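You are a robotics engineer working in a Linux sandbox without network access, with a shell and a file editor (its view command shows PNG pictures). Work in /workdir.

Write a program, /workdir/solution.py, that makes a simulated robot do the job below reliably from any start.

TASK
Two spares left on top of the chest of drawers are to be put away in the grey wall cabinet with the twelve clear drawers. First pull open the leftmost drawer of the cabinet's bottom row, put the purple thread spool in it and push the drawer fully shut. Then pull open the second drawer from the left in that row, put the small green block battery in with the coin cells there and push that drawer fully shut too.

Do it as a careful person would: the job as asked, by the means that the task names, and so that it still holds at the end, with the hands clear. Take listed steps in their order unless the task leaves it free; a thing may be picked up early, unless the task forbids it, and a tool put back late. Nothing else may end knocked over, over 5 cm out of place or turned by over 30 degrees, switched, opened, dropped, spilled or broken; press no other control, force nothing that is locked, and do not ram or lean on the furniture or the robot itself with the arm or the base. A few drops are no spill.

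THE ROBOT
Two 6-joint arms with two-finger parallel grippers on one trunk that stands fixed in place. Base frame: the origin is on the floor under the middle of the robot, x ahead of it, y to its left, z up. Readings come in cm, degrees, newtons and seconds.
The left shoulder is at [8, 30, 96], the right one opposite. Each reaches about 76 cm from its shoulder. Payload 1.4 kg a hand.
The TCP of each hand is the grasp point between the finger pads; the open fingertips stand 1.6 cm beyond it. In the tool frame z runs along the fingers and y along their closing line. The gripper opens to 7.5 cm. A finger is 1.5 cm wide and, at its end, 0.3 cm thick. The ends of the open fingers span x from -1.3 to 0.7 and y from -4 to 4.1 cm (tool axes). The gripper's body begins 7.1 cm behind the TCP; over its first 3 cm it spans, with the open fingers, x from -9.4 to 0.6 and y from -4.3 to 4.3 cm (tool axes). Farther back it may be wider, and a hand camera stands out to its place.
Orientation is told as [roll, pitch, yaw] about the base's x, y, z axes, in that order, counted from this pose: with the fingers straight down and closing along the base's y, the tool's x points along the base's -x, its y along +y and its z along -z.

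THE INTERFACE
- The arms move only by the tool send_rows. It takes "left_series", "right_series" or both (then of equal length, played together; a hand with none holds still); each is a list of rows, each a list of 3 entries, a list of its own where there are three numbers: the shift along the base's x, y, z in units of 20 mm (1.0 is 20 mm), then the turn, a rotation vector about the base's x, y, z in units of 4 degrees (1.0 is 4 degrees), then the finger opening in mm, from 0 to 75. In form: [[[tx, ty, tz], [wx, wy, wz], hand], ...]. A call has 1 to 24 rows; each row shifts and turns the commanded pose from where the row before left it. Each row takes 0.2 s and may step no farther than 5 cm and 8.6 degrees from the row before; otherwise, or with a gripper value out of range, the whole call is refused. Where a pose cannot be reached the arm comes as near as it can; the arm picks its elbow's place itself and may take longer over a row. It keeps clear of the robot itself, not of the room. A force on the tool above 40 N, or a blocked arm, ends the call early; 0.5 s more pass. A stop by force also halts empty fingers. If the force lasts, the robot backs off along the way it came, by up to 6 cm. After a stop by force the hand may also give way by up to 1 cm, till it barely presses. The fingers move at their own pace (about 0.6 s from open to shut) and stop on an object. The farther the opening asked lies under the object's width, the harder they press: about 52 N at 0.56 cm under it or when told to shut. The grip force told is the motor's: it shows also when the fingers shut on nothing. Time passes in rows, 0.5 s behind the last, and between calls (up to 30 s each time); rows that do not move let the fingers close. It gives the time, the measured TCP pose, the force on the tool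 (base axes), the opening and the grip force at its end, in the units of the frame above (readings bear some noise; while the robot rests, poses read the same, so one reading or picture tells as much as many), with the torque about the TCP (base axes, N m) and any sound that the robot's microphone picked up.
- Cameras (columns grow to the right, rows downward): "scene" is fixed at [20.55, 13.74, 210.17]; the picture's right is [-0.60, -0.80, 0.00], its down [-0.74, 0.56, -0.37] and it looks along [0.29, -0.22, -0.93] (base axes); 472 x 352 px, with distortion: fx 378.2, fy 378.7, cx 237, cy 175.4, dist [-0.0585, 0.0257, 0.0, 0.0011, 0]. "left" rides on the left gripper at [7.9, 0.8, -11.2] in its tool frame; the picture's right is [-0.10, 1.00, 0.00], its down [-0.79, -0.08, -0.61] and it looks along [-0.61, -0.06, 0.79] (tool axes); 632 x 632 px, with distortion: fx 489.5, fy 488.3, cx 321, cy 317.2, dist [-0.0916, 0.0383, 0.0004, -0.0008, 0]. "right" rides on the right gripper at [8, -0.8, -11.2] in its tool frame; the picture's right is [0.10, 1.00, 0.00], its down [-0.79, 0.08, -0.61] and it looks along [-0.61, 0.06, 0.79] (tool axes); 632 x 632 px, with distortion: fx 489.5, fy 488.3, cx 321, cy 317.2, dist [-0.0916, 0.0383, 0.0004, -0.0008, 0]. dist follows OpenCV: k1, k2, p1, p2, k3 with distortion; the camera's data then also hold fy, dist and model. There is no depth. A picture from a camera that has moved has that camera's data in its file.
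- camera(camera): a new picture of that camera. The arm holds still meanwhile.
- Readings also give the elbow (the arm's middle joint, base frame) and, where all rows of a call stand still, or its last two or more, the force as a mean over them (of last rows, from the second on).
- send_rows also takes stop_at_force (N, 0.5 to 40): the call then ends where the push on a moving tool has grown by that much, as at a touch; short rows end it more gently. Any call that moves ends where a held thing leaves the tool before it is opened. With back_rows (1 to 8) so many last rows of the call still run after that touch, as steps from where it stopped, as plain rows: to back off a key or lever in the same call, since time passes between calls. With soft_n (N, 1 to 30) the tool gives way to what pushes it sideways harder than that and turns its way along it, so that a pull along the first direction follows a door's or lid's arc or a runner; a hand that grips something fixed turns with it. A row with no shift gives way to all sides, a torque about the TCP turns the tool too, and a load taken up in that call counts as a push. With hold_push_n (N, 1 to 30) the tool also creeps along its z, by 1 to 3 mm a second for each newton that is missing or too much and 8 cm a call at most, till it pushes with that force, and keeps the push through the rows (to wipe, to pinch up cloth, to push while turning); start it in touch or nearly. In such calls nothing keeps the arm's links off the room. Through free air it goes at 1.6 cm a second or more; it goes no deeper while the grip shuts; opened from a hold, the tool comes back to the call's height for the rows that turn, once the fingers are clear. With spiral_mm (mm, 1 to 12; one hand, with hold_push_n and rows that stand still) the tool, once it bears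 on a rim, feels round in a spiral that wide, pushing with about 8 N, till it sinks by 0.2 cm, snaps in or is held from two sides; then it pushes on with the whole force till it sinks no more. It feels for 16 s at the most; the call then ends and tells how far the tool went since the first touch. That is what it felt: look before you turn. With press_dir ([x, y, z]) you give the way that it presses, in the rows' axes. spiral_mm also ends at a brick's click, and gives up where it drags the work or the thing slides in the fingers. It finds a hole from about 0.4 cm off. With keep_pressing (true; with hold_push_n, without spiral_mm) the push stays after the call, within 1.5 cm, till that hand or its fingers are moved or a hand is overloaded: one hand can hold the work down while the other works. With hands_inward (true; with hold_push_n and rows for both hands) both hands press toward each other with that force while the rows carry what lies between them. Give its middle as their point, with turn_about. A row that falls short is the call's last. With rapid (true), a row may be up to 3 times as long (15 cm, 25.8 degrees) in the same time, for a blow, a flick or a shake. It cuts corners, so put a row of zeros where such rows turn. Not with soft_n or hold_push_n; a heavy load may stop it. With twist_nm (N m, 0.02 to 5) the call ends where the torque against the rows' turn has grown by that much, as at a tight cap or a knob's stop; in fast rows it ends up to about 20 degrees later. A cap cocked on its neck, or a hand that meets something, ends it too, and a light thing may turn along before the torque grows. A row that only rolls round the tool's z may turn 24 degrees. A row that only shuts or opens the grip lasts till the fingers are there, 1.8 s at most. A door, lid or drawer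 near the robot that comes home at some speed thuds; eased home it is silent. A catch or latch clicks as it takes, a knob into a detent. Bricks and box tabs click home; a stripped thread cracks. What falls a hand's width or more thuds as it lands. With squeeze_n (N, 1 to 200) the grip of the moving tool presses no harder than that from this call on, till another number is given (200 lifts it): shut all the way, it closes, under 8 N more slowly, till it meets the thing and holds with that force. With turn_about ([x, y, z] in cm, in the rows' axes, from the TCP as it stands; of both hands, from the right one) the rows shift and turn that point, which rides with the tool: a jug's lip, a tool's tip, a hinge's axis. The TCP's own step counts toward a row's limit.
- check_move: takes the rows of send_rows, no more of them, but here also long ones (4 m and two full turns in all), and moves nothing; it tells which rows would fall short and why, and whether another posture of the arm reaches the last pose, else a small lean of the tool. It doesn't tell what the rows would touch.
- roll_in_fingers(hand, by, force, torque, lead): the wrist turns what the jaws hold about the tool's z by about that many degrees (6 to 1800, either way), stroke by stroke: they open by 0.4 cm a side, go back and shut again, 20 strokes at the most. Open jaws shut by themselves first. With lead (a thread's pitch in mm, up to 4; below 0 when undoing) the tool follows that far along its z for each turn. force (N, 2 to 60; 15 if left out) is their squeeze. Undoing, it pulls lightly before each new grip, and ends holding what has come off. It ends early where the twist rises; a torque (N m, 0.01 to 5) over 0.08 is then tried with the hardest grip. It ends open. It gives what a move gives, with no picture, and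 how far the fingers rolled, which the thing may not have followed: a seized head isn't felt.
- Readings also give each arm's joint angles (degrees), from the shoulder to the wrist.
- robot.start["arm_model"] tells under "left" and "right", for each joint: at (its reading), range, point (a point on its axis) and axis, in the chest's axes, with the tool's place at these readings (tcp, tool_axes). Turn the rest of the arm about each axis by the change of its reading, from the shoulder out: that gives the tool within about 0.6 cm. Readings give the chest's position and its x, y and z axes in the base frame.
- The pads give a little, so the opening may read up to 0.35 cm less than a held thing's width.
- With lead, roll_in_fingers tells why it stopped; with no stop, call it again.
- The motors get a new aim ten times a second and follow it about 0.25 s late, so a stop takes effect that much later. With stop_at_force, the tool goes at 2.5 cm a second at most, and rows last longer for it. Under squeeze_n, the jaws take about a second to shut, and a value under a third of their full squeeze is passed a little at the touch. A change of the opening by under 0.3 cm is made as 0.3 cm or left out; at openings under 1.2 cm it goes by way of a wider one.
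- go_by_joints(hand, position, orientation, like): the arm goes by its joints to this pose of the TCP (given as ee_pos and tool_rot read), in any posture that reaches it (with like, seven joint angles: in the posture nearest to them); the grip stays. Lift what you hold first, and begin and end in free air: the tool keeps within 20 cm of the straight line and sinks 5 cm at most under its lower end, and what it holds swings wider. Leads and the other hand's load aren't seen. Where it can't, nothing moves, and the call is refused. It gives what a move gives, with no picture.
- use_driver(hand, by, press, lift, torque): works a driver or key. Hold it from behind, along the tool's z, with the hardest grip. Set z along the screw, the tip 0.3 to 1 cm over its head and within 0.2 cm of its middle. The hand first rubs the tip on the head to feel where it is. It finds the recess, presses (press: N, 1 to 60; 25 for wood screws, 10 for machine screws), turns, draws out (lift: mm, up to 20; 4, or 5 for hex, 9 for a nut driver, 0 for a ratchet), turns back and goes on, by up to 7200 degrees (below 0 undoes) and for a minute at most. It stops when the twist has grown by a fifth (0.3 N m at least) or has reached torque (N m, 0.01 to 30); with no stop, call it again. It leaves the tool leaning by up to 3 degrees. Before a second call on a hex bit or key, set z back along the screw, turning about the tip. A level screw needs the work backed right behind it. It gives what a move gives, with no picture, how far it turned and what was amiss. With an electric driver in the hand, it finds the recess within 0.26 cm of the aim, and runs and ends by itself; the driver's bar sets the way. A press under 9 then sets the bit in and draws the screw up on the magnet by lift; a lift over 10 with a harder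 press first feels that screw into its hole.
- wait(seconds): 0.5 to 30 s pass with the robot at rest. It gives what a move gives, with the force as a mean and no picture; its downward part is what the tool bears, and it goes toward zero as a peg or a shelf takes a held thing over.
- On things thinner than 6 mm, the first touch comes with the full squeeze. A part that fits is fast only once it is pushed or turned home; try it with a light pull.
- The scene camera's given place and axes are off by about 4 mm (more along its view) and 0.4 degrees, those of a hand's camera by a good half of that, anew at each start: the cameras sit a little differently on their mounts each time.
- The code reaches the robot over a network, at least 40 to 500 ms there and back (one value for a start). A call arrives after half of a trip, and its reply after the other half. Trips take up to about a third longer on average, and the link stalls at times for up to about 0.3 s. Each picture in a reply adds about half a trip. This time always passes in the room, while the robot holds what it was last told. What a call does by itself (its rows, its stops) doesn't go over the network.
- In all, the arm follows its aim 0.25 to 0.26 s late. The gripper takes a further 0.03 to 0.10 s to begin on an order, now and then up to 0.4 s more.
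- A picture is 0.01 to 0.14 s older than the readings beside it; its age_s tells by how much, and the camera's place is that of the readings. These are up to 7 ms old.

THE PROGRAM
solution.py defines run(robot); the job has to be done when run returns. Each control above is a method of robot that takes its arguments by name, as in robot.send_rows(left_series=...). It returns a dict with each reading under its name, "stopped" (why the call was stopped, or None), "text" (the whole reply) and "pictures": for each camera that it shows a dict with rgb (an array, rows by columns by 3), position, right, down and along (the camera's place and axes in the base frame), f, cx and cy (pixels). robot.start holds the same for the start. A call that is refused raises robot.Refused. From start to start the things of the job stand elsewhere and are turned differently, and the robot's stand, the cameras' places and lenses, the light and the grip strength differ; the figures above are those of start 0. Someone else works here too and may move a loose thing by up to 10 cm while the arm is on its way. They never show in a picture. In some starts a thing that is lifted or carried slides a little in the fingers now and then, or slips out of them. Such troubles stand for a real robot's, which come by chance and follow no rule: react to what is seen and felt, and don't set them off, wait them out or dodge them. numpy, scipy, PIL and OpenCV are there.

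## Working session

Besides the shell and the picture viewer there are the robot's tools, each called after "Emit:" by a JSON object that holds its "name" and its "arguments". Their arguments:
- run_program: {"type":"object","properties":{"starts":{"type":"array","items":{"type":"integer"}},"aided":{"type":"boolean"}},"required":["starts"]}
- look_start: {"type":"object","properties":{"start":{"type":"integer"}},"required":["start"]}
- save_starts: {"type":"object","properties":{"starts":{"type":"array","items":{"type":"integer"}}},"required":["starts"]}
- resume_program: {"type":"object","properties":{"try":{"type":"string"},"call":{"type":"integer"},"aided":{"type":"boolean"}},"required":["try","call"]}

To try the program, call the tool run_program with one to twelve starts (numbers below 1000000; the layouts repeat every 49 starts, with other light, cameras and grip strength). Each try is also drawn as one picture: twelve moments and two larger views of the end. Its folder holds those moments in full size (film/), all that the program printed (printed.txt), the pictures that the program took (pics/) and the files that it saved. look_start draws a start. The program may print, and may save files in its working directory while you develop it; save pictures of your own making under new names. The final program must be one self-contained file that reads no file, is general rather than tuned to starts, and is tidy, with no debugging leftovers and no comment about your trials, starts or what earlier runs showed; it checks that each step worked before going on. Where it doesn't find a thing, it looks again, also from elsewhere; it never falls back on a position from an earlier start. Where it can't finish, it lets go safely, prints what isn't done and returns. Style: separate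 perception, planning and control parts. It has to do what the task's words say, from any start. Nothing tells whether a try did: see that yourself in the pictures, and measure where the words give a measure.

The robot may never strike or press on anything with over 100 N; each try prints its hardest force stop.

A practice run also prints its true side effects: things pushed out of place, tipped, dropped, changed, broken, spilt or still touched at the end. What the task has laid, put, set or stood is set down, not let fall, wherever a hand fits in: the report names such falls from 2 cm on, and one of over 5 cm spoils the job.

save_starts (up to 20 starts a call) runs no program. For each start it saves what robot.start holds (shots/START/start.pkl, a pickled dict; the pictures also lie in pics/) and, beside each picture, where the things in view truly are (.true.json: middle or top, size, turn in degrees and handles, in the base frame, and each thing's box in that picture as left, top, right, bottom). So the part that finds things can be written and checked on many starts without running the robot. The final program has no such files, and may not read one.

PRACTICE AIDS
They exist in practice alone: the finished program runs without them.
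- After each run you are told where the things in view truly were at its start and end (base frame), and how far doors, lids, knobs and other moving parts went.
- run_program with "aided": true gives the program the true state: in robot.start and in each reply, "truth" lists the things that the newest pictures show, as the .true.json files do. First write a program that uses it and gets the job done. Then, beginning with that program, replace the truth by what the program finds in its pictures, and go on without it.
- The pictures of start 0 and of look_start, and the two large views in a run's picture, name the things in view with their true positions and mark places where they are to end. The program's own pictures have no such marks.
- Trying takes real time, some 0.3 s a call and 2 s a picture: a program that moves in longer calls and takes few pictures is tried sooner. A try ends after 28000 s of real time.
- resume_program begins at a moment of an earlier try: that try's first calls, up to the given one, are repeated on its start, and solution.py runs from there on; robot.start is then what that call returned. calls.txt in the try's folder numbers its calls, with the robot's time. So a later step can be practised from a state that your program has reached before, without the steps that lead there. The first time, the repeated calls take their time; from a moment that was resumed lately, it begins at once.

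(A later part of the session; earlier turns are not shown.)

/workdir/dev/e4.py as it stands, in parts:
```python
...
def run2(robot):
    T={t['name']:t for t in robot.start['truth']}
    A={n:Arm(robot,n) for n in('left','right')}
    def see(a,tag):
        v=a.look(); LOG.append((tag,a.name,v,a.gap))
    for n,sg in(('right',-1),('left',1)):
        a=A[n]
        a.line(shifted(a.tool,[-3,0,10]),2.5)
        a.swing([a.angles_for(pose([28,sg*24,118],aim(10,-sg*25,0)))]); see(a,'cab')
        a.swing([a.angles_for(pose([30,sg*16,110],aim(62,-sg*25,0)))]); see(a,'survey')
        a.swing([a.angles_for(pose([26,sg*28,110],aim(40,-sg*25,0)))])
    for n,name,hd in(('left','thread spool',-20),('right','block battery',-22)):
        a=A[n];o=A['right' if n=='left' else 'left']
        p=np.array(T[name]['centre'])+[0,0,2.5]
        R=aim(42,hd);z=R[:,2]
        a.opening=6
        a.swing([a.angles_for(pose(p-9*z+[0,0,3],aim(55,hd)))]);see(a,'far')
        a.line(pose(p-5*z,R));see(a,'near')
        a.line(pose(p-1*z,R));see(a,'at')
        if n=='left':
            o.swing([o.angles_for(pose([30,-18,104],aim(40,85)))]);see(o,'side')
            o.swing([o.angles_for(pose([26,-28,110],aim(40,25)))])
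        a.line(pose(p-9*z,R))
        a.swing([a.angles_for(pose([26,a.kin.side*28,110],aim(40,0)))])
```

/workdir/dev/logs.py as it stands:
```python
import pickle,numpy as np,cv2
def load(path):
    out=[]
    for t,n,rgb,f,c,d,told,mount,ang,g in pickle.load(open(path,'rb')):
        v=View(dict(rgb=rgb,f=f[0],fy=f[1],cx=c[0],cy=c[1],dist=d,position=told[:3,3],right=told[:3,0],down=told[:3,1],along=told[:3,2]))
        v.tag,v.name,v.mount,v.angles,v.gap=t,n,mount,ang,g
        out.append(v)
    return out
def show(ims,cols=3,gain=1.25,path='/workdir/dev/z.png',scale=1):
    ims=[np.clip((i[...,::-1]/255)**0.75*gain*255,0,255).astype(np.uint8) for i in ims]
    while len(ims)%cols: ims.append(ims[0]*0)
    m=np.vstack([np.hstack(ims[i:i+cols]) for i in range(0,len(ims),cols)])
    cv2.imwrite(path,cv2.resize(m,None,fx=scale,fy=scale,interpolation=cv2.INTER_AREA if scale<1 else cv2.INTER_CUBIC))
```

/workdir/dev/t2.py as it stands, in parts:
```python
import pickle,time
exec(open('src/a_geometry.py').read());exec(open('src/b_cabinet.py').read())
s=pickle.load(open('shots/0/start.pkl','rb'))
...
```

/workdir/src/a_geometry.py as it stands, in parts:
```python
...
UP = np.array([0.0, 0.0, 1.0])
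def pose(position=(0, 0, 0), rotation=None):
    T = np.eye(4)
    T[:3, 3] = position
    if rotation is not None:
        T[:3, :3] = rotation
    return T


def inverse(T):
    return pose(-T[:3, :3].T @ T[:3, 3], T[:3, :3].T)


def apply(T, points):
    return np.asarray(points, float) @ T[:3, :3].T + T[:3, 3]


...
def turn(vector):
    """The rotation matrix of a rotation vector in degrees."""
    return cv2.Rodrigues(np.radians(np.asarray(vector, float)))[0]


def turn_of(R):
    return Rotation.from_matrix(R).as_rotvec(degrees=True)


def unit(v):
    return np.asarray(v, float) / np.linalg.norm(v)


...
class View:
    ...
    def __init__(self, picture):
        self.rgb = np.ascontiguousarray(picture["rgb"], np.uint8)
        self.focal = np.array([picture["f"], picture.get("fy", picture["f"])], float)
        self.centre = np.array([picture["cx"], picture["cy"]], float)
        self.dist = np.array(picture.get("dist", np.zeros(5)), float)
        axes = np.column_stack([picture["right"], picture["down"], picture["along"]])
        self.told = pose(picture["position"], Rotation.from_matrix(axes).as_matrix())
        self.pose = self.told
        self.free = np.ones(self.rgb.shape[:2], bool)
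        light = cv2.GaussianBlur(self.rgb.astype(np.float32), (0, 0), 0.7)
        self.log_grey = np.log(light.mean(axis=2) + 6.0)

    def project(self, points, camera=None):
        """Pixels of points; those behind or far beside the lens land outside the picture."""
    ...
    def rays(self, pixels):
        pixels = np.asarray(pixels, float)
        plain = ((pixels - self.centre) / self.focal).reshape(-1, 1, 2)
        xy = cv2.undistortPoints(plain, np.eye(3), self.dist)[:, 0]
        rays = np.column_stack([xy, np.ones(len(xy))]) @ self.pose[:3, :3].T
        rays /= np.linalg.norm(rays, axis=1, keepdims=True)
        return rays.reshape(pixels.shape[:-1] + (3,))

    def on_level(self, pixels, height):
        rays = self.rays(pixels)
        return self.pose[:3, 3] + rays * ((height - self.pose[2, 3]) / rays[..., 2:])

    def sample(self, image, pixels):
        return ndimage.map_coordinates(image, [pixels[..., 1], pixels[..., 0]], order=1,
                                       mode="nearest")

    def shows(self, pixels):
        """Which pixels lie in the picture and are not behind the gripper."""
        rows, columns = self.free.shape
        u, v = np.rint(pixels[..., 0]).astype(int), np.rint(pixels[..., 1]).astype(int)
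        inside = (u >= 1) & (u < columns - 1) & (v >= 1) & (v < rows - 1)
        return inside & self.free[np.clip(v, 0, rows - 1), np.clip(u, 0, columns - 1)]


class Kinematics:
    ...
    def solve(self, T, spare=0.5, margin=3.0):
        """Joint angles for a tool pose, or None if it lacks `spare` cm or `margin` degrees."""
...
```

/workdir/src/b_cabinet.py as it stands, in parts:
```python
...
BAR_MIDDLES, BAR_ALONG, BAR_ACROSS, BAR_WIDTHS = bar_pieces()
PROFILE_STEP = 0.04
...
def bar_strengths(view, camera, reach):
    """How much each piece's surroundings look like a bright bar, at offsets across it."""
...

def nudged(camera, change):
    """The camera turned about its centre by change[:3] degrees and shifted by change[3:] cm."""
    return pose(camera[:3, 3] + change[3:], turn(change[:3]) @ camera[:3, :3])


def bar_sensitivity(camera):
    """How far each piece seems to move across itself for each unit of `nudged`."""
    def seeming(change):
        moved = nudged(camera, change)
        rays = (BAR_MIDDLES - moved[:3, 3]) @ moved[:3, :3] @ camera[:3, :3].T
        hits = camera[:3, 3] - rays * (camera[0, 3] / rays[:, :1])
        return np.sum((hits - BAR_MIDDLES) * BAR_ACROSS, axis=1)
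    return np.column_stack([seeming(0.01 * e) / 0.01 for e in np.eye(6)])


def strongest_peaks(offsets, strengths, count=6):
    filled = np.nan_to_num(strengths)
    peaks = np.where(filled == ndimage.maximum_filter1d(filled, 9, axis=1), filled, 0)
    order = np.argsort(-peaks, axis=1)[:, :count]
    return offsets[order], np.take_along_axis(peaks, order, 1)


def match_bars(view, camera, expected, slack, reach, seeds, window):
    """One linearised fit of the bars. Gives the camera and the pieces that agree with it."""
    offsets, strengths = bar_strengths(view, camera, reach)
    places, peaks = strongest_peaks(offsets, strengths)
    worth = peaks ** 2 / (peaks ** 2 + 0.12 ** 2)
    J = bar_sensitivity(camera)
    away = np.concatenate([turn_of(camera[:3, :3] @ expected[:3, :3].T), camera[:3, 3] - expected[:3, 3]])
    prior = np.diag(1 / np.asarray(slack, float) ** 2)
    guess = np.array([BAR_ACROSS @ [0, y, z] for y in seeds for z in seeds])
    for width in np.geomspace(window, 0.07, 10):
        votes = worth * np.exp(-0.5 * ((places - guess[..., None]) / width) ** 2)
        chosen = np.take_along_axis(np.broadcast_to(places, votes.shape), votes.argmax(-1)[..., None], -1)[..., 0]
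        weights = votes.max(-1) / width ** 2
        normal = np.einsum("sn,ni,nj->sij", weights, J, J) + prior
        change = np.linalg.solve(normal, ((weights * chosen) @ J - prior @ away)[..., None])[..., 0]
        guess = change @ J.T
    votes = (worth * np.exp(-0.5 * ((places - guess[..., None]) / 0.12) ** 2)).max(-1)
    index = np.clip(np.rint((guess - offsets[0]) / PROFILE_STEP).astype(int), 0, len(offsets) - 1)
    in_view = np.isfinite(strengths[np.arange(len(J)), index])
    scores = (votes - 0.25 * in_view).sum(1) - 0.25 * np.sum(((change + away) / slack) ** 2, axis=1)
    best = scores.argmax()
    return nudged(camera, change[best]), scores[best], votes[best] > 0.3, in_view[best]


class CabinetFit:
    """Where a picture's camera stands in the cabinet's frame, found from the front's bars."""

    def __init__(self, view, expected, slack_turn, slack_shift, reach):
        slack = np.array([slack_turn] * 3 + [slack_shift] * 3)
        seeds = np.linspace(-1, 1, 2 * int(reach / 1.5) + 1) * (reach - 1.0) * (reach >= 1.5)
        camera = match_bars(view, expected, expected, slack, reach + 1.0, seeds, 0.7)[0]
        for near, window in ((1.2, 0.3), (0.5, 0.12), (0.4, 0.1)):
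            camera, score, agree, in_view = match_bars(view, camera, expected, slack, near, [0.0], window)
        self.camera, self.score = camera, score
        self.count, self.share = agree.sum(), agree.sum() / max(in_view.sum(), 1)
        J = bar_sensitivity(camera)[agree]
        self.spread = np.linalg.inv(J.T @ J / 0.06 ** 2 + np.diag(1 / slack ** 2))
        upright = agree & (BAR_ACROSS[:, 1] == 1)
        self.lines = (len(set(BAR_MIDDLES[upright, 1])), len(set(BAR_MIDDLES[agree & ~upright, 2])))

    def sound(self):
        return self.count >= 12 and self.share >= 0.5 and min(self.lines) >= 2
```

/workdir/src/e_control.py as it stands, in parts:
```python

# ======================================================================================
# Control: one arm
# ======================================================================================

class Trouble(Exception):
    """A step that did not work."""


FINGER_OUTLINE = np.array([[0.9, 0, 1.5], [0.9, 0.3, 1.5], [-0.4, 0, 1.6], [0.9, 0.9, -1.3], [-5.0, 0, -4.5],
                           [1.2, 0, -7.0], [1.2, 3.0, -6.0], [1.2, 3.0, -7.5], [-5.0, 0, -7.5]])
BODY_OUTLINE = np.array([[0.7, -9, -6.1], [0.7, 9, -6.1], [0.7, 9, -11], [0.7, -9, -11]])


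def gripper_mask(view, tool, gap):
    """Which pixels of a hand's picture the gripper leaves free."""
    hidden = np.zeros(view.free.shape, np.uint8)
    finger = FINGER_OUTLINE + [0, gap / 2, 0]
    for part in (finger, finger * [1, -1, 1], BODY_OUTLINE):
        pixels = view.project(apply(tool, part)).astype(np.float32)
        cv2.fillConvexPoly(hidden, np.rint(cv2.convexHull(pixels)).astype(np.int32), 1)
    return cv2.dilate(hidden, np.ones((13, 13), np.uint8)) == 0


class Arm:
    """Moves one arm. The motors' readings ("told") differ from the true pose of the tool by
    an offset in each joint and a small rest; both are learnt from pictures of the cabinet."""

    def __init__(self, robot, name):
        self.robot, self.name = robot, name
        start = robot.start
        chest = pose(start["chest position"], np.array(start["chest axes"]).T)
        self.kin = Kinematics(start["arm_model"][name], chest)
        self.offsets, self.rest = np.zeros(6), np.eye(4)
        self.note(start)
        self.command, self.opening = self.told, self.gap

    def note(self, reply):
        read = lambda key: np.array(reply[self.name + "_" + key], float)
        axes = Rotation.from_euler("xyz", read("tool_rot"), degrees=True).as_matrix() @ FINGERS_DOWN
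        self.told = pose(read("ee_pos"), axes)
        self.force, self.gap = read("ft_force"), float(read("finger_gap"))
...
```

View /workdir/dev/z.png

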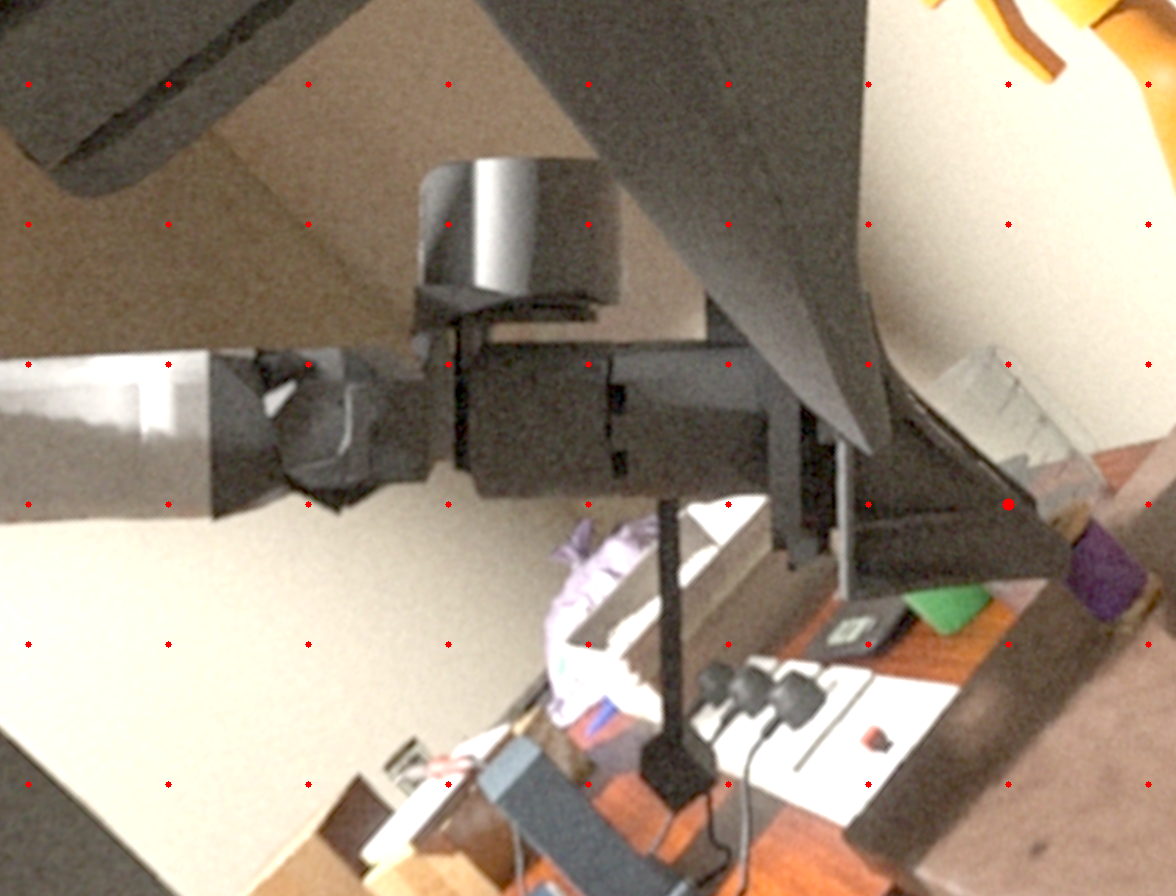

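```bash
cd /workdir
python3 - <<'E'
s=open('src/b_cabinet.py').read()
a=s.index("def strongest_peaks");b=s.index("class CabinetFit")
s=s[:a]+'''def match_bars(view, camera, expected, slack, reach, seeds, window):
    """One linearised fit of the bars: the camera, its score, the pieces found and those in view."""
    offsets, strengths = bar_strengths(view, camera, reach)
    places, peaks = strongest_peaks(offsets, strengths, 9)
    away = change_between(expected, camera)
    starts = np.array([BAR_ACROSS @ [0, y, z] for y in seeds for z in seeds])
    change, guess, votes = fit_to_peaks(places, saturate(peaks, 0.12), bar_sensitivity(camera), starts,
                                        away, slack, np.geomspace(window, 0.07, 10))
    index = np.clip(np.rint((guess - offsets[0]) / PROFILE_STEP).astype(int), 0, len(offsets) - 1)
    in_view = np.isfinite(strengths[np.arange(len(places)), index])
    scores = (votes - 0.25 * in_view).sum(1) - 0.25 * np.sum(((change + away) / slack) ** 2, axis=1)
    best = scores.argmax()
    return nudged(camera, change[best]), scores[best], votes[best] > 0.3, in_view[best]


'''+s[b:]
a=s.index("def nudged");b=s.index("def bar_sensitivity")
s=s[:a]+s[b:]
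head='''

# ======================================================================================
# Perception: fitting a model's edges to a picture
# ======================================================================================

def nudged(T, change):
    """A pose turned about its origin by change[:3] degrees and shifted by change[3:] cm."""
    return pose(T[:3, 3] + change[3:], turn(change[:3]) @ T[:3, :3])


def change_between(A, B):
    return np.concatenate([turn_of(B[:3, :3] @ A[:3, :3].T), B[:3, 3] - A[:3, 3]])


def saturate(value, half):
    return value ** 2 / (value ** 2 + half ** 2)


def ramp(value, low, high):
    return np.clip((value - low) / (high - low), 0, 1)


def strongest_peaks(offsets, strengths, size, count=6):
    filled = np.nan_to_num(strengths)
    peaks = np.where(filled == ndimage.maximum_filter1d(filled, size, axis=1), filled, 0)
    order = np.argsort(-peaks, axis=1)[:, :count]
    return offsets[order], np.take_along_axis(peaks, order, 1)


def fit_to_peaks(places, worth, J, starts, away, slack, widths):
    """Finds pose changes under which each model point (a row of J) meets one of its peaks.

    The window in which peaks count narrows through `widths`. `away` is the present pose's
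    distance from the expected one and `slack` what is allowed of it. For each of the `starts`
    this gives the change, the points' offsets under it and their support."""
    prior = np.diag(1 / np.asarray(slack, float) ** 2)
    support = lambda guess, width: worth * np.exp(-0.5 * ((places - guess[..., None]) / width) ** 2)
    guess = starts
    for width in widths:
        votes = support(guess, width)
        chosen = places[np.arange(len(places)), votes.argmax(-1)]
        weights = votes.max(-1) / width ** 2
        normal = np.einsum("sn,ni,nj->sij", weights, J, J) + prior
        change = np.linalg.solve(normal, ((weights * chosen) @ J - prior @ away)[..., None])[..., 0]
        guess = change @ J.T
    return change, guess, support(guess, 1.7 * widths[-1]).max(-1)
'''
open('src/b_cabinet.py','w').write(head+s)
E
cat > src/c_items.py <<'E'


# ======================================================================================
# Perception: the two spares
# A spare's frame lies in the middle of its body, with z along its length.
# ======================================================================================

def hues(rgb):
    """How much greener than red, and how much bluer than green, colours are."""
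    logs = np.log(np.asarray(rgb, np.float32) + 5.0)
    return logs[..., 1] - logs[..., 0], logs[..., 2] - logs[..., 1]


def lying(heading, roll=0.0):
    return turn([0, 0, heading]) @ turn([0, 90, 0]) @ turn([0, 0, roll])


class Spool:
    name = "thread spool"
    half = np.array([1.4, 1.4, 2.15])
    thread_radius, thread_half = 1.25, 1.6
    round = True
    levels = (0.12, 0.3)
    like_surroundings = 0.0

    @staticmethod
    def tint(rgb):
        green, blue = hues(rgb)
        return np.minimum(blue, 0.1 - 1.5 * green)

    @staticmethod
    def postures():
        return [np.eye(3)] + [lying(heading) for heading in range(0, 180, 30)]

    def outline(self, eye):
        """Points and directions of the purple part's outline as seen from `eye`."""
        facing = np.arctan2(eye[1], eye[0])
        graze = np.arccos(min(self.thread_radius / max(np.hypot(*eye[:2]), 1e-6), 0.99))
        rise = abs(eye[2]) / max(np.hypot(*eye[:2]), 1e-6)
        hidden = min(rise * np.sqrt(self.half[0] ** 2 - self.thread_radius ** 2), self.thread_half)
        points, directions = [], []
        for sign in (-1, 1):
            angle = facing + sign * graze
            span = np.linspace(-self.thread_half + 0.15, self.thread_half - 0.15 - hidden, 12)
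            for z in span * (1 if eye[2] > 0 else -1):
                points.append([self.thread_radius * np.cos(angle), self.thread_radius * np.sin(angle), z])
                directions.append(UP)
            radius = self.half[0] - 0.05 if sign * eye[2] > self.thread_half else self.thread_radius
            for angle in facing + np.arcsin(np.linspace(-0.8, 0.8, 10)):
                points.append([radius * np.cos(angle), radius * np.sin(angle), sign * self.thread_half])
                directions.append([-np.sin(angle), np.cos(angle), 0])
        return np.array(points), np.array(directions)


class Battery:
    name = "block battery"
    half = np.array([1.3, 0.875, 2.25])
    edge_radius = 0.15
    round = False
    levels = (0.05, 0.15, 0.3, 0.45)
    like_surroundings = 0.35

    @staticmethod
    def tint(rgb):
        green, blue = hues(rgb)
        return np.minimum(green + 0.05, -2 * blue)

    @staticmethod
    def postures():
        return ([turn([0, 0, yaw]) for yaw in range(0, 180, 30)]
                + [lying(heading, roll) for heading in range(0, 180, 30) for roll in (0, 90)])

    def outline(self, eye):
        """Points and directions of the body's outline as seen from `eye`."""
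        core = self.half - self.edge_radius
        points, directions = [], []
        for axis in range(3):
            a, b = (axis + 1) % 3, (axis + 2) % 3
            for sign_a, sign_b in ((-1, -1), (-1, 1), (1, -1), (1, 1)):
                if (sign_a * eye[a] > core[a]) == (sign_b * eye[b] > core[b]):
                    continue
                corner, direction = np.zeros(3), np.eye(3)[axis]
                corner[a], corner[b] = sign_a * core[a], sign_b * core[b]
                out = unit(np.cross(direction, eye - corner))
                out *= np.sign(out @ corner)
                for share in np.linspace(-0.85, 0.85, int(6 * self.half[axis])):
                    points.append(corner + self.edge_radius * out + share * core[axis] * direction)
                    directions.append(direction)
        return np.array(points), np.array(directions)


def outline_peaks(view, shape, T, reach):
    """Edges of the spare's colour near its outline: their offsets (cm) and worth, the
    outline's sensitivity to the pose, and which of its points are in view."""
    points, directions = shape.outline(apply(inverse(T), view.pose[:3, 3]))
    pixels = view.project(apply(T, points))
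    along = view.project(apply(T, points + 0.05 * directions)) - pixels
    along /= np.linalg.norm(along, axis=1, keepdims=True) + 1e-9
    out = along[:, ::-1] * [1, -1]
    out *= np.sign(np.sum(out * (pixels - pixels.mean(0)), axis=1, keepdims=True))
    scale = view.focal[0] / max(apply(inverse(view.pose), T[:3, 3])[2], 5.0)
    n = int(np.ceil(2 * reach * scale)) + 8
    offsets = np.arange(-n, n + 1) / 2
    spread = np.linspace(-0.12, 0.12, 4) * scale
    grid = (pixels[:, None, None] + offsets[None, :, None, None] * out[:, None, None]
            + spread[None, None, :, None] * along[:, None, None])
    colour = np.stack([view.sample(view.soft[..., c], grid).mean(2) for c in range(3)], -1)
    inner, outer = colour[:, 6:-10], colour[:, 10:-6]
    step = np.linalg.norm(inner - outer, axis=2) / (np.linalg.norm(inner + outer, axis=2) / 2 + 25)
    places, steps = strongest_peaks(np.arange(step.shape[1]), step, 5, 8)
    tint = shape.tint(ndimage.uniform_filter1d(colour, 5, axis=1))
    inside, outside = np.take_along_axis(tint, places + 2, 1), np.take_along_axis(tint, places + 14, 1)
    distinct = np.maximum(ramp(inside - outside, 0.03, 0.25), shape.like_surroundings)
    offsets = offsets[places + 8]
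    in_view = view.shows(pixels) & view.shows(pixels - 4 * out)
    worth = saturate(steps, 0.07) * ramp(inside, -0.02, 0.15) * distinct
    worth *= view.shows(pixels[:, None] + offsets[..., None] * out[:, None])
    J = np.column_stack([np.sum((view.project(apply(nudged(T, 0.01 * e), points)) - pixels) * out, axis=1)
                         for e in np.eye(6)]) / 0.01
    return offsets / scale, worth, J / scale, in_view, scale


class SpareFit:
    """A spare's pose in one picture, from a guess and the slack (degrees, cm) that it has."""

    def __init__(self, view, shape, guess, slack, reach=0.9):
        T = guess
        for near in (reach, reach / 2, 0.25, 0.2):
            places, worth, J, in_view, scale = outline_peaks(view, shape, T, near)
            fine = max(0.035, 0.8 / scale)
            starts = np.zeros((1, len(J)))
            if near == reach:
                across = [0.5 * reach * (a * view.pose[:3, 0] + b * view.pose[:3, 1])
                          for a in (-1, 0, 1) for b in (-1, 0, 1)]
                starts = np.array(across) @ J[:, 3:].T
            change, _, votes = fit_to_peaks(places, worth, J, starts, change_between(guess, T), slack,
                                            np.geomspace(max(near / 2.5, fine), fine, 6))
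            best = votes.sum(1).argmax()
            T = nudged(T, np.clip(change[best], -25, 25))
        self.pose = T
        self.seen = in_view.mean()
        self.score = votes[best][in_view].sum() / max(in_view.sum(), 0.6 * len(in_view))


def half_height(shape, R):
    """How far a spare with these axes reaches above and below its middle."""
    if shape.round:
        return shape.half[2] * abs(R[2, 2]) + shape.half[0] * np.hypot(R[2, 0], R[2, 1])
    return shape.half @ np.abs(R[2])


def coloured_patches(view, shape, height):
    """Where patches of the spare's colour and about its size would lie at this height."""
    tint = shape.tint(cv2.GaussianBlur(view.soft, (0, 0), 1.2))
    pixels = []
    for level in shape.levels:
        mask = cv2.morphologyEx(((tint > level) & view.free).astype(np.uint8), cv2.MORPH_OPEN, np.ones((3, 3)))
        _, _, stats, middles = cv2.connectedComponentsWithStats(mask)
        for area, middle in zip(stats[1:, cv2.CC_STAT_AREA], middles[1:]):
            if view.rays(middle)[2] > -0.05:
                continue
            depth = apply(inverse(view.pose), view.on_level(middle, height))[2]
            scale = view.focal[0] / depth
            if 1.5 < area / scale ** 2 < 25 and all(np.linalg.norm(middle - p) > 0.5 * scale for p in pixels):
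                pixels.append(middle)
    return pixels


def find_spare(view, shape, top, allowed=lambda place: True, height_slack=0.7):
    """The best fit of a spare that stands or lies on a surface at height `top`, or None."""
    fits = []
    for pixel in coloured_patches(view, shape, top + 2):
        if not allowed(view.on_level(pixel, top + 2)):
            continue
        for R in shape.postures():
            guess = pose(view.on_level(pixel, top + half_height(shape, R)), R)
            fits.append(SpareFit(view, shape, guess, [1, 1, 25, 3, 3, height_slack]))
    return max(fits, key=lambda fit: fit.score, default=None)
E
python3 - <<'E'
s=open('/workdir/src/a_geometry.py').read()
s=s.replace("""        light = cv2.GaussianBlur(self.rgb.astype(np.float32), (0, 0), 0.7)
        self.log_grey = np.log(light.mean(axis=2) + 6.0)""","""        self.soft = cv2.GaussianBlur(self.rgb.astype(np.float32), (0, 0), 0.7)
        self.log_grey = np.log(self.soft.mean(axis=2) + 6.0)""")
open('/workdir/src/a_geometry.py','w').write(s)
E
cat >> dev/logs.py <<'E'
def draw(v,shape,T,k=3,size=200):
    c=v.project(T[:3,3]); pts=v.project(apply(T,shape.outline(apply(inverse(T),v.pose[:3,3]))[0]))
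    k=600/max(np.ptp(pts,axis=0).max()*1.8,30)
    M=np.array([[-k,0,300+k*c[0]],[0,-k,300+k*c[1]]])
    im=cv2.warpAffine(v.rgb,M,(600,600),flags=cv2.INTER_CUBIC)
    for p in pts: cv2.circle(im,tuple(np.rint(M@[*p,1]).astype(int).tolist()),2,(255,0,0),-1)
    return im
np.set_printoptions(precision=2,suppress=True,linewidth=200)
E
cat > dev/t3.py <<'E'
import time
for f in('src/a_geometry.py','src/b_cabinet.py','src/c_items.py','src/e_control.py','dev/logs.py'): exec(open(f).read())
L=load('runs/007_start0/log.pkl');out=[]
for i,v in enumerate(L):
    if v.tag in('cab','side'): continue
    v.free=gripper_mask(v,v.told@inverse(v.mount),v.gap)
    for sh in(Spool(),Battery()):
        t=time.time();f=find_spare(v,sh,86)
        if f: 
            print(i,v.tag,v.name,sh.name,round(f.score,2),round(f.seen,2),f.pose[:3,3],f.pose[:3,2],np.degrees(np.arctan2(f.pose[1,0],f.pose[0,0])).round(),round(time.time()-t,2))
            if f.score>.4: out.append(draw(v,sh,f.pose))
show(out,4,scale=0.65)
E
python3 dev/t3.py
```

```text
1 survey right thread spool 0.82 1.0 [47.76 16.92 87.97] [-0.02 -0.01  1.  ] 1.0 0.07
1 survey right block battery 0.85 1.0 [38.27 -6.17 88.23] [-0.02  0.02  1.  ] 68.0 0.68
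3 survey left thread spool 0.74 1.0 [47.72 17.46 88.22] [-0.01  0.01  1.  ] 0.0 0.07
3 survey left block battery 0.79 1.0 [39.19 -6.15 88.14] [-0.   -0.01  1.  ] 73.0 0.8
4 far left thread spool 0.84 1.0 [47.64 16.88 88.38] [-0.03  0.01  1.  ] 1.0 0.08
4 far left block battery 0.55 0.4 [ 52.77 -18.01  86.79] [-0.51  0.86 -0.  ] -149.0 0.35
5 near left thread spool 0.8 1.0 [48.09 16.31 88.06] [0.01 0.03 1.  ] -0.0 0.08
6 at left thread spool 0.76 1.0 [48.03 16.24 88.16] [-0.01  0.03  1.  ] -1.0 0.09
8 far right block battery 0.86 1.0 [38.24 -5.69 88.76] [-0.01  0.01  1.  ] 71.0 0.71
9 near right block battery 0.66 1.0 [38.49 -5.68 88.55] [0. 0. 1.] 77.0 1.19
10 at right block battery 0.67 1.0 [39.01 -6.03 88.12] [0. 0. 1.] 85.0 0.82
```

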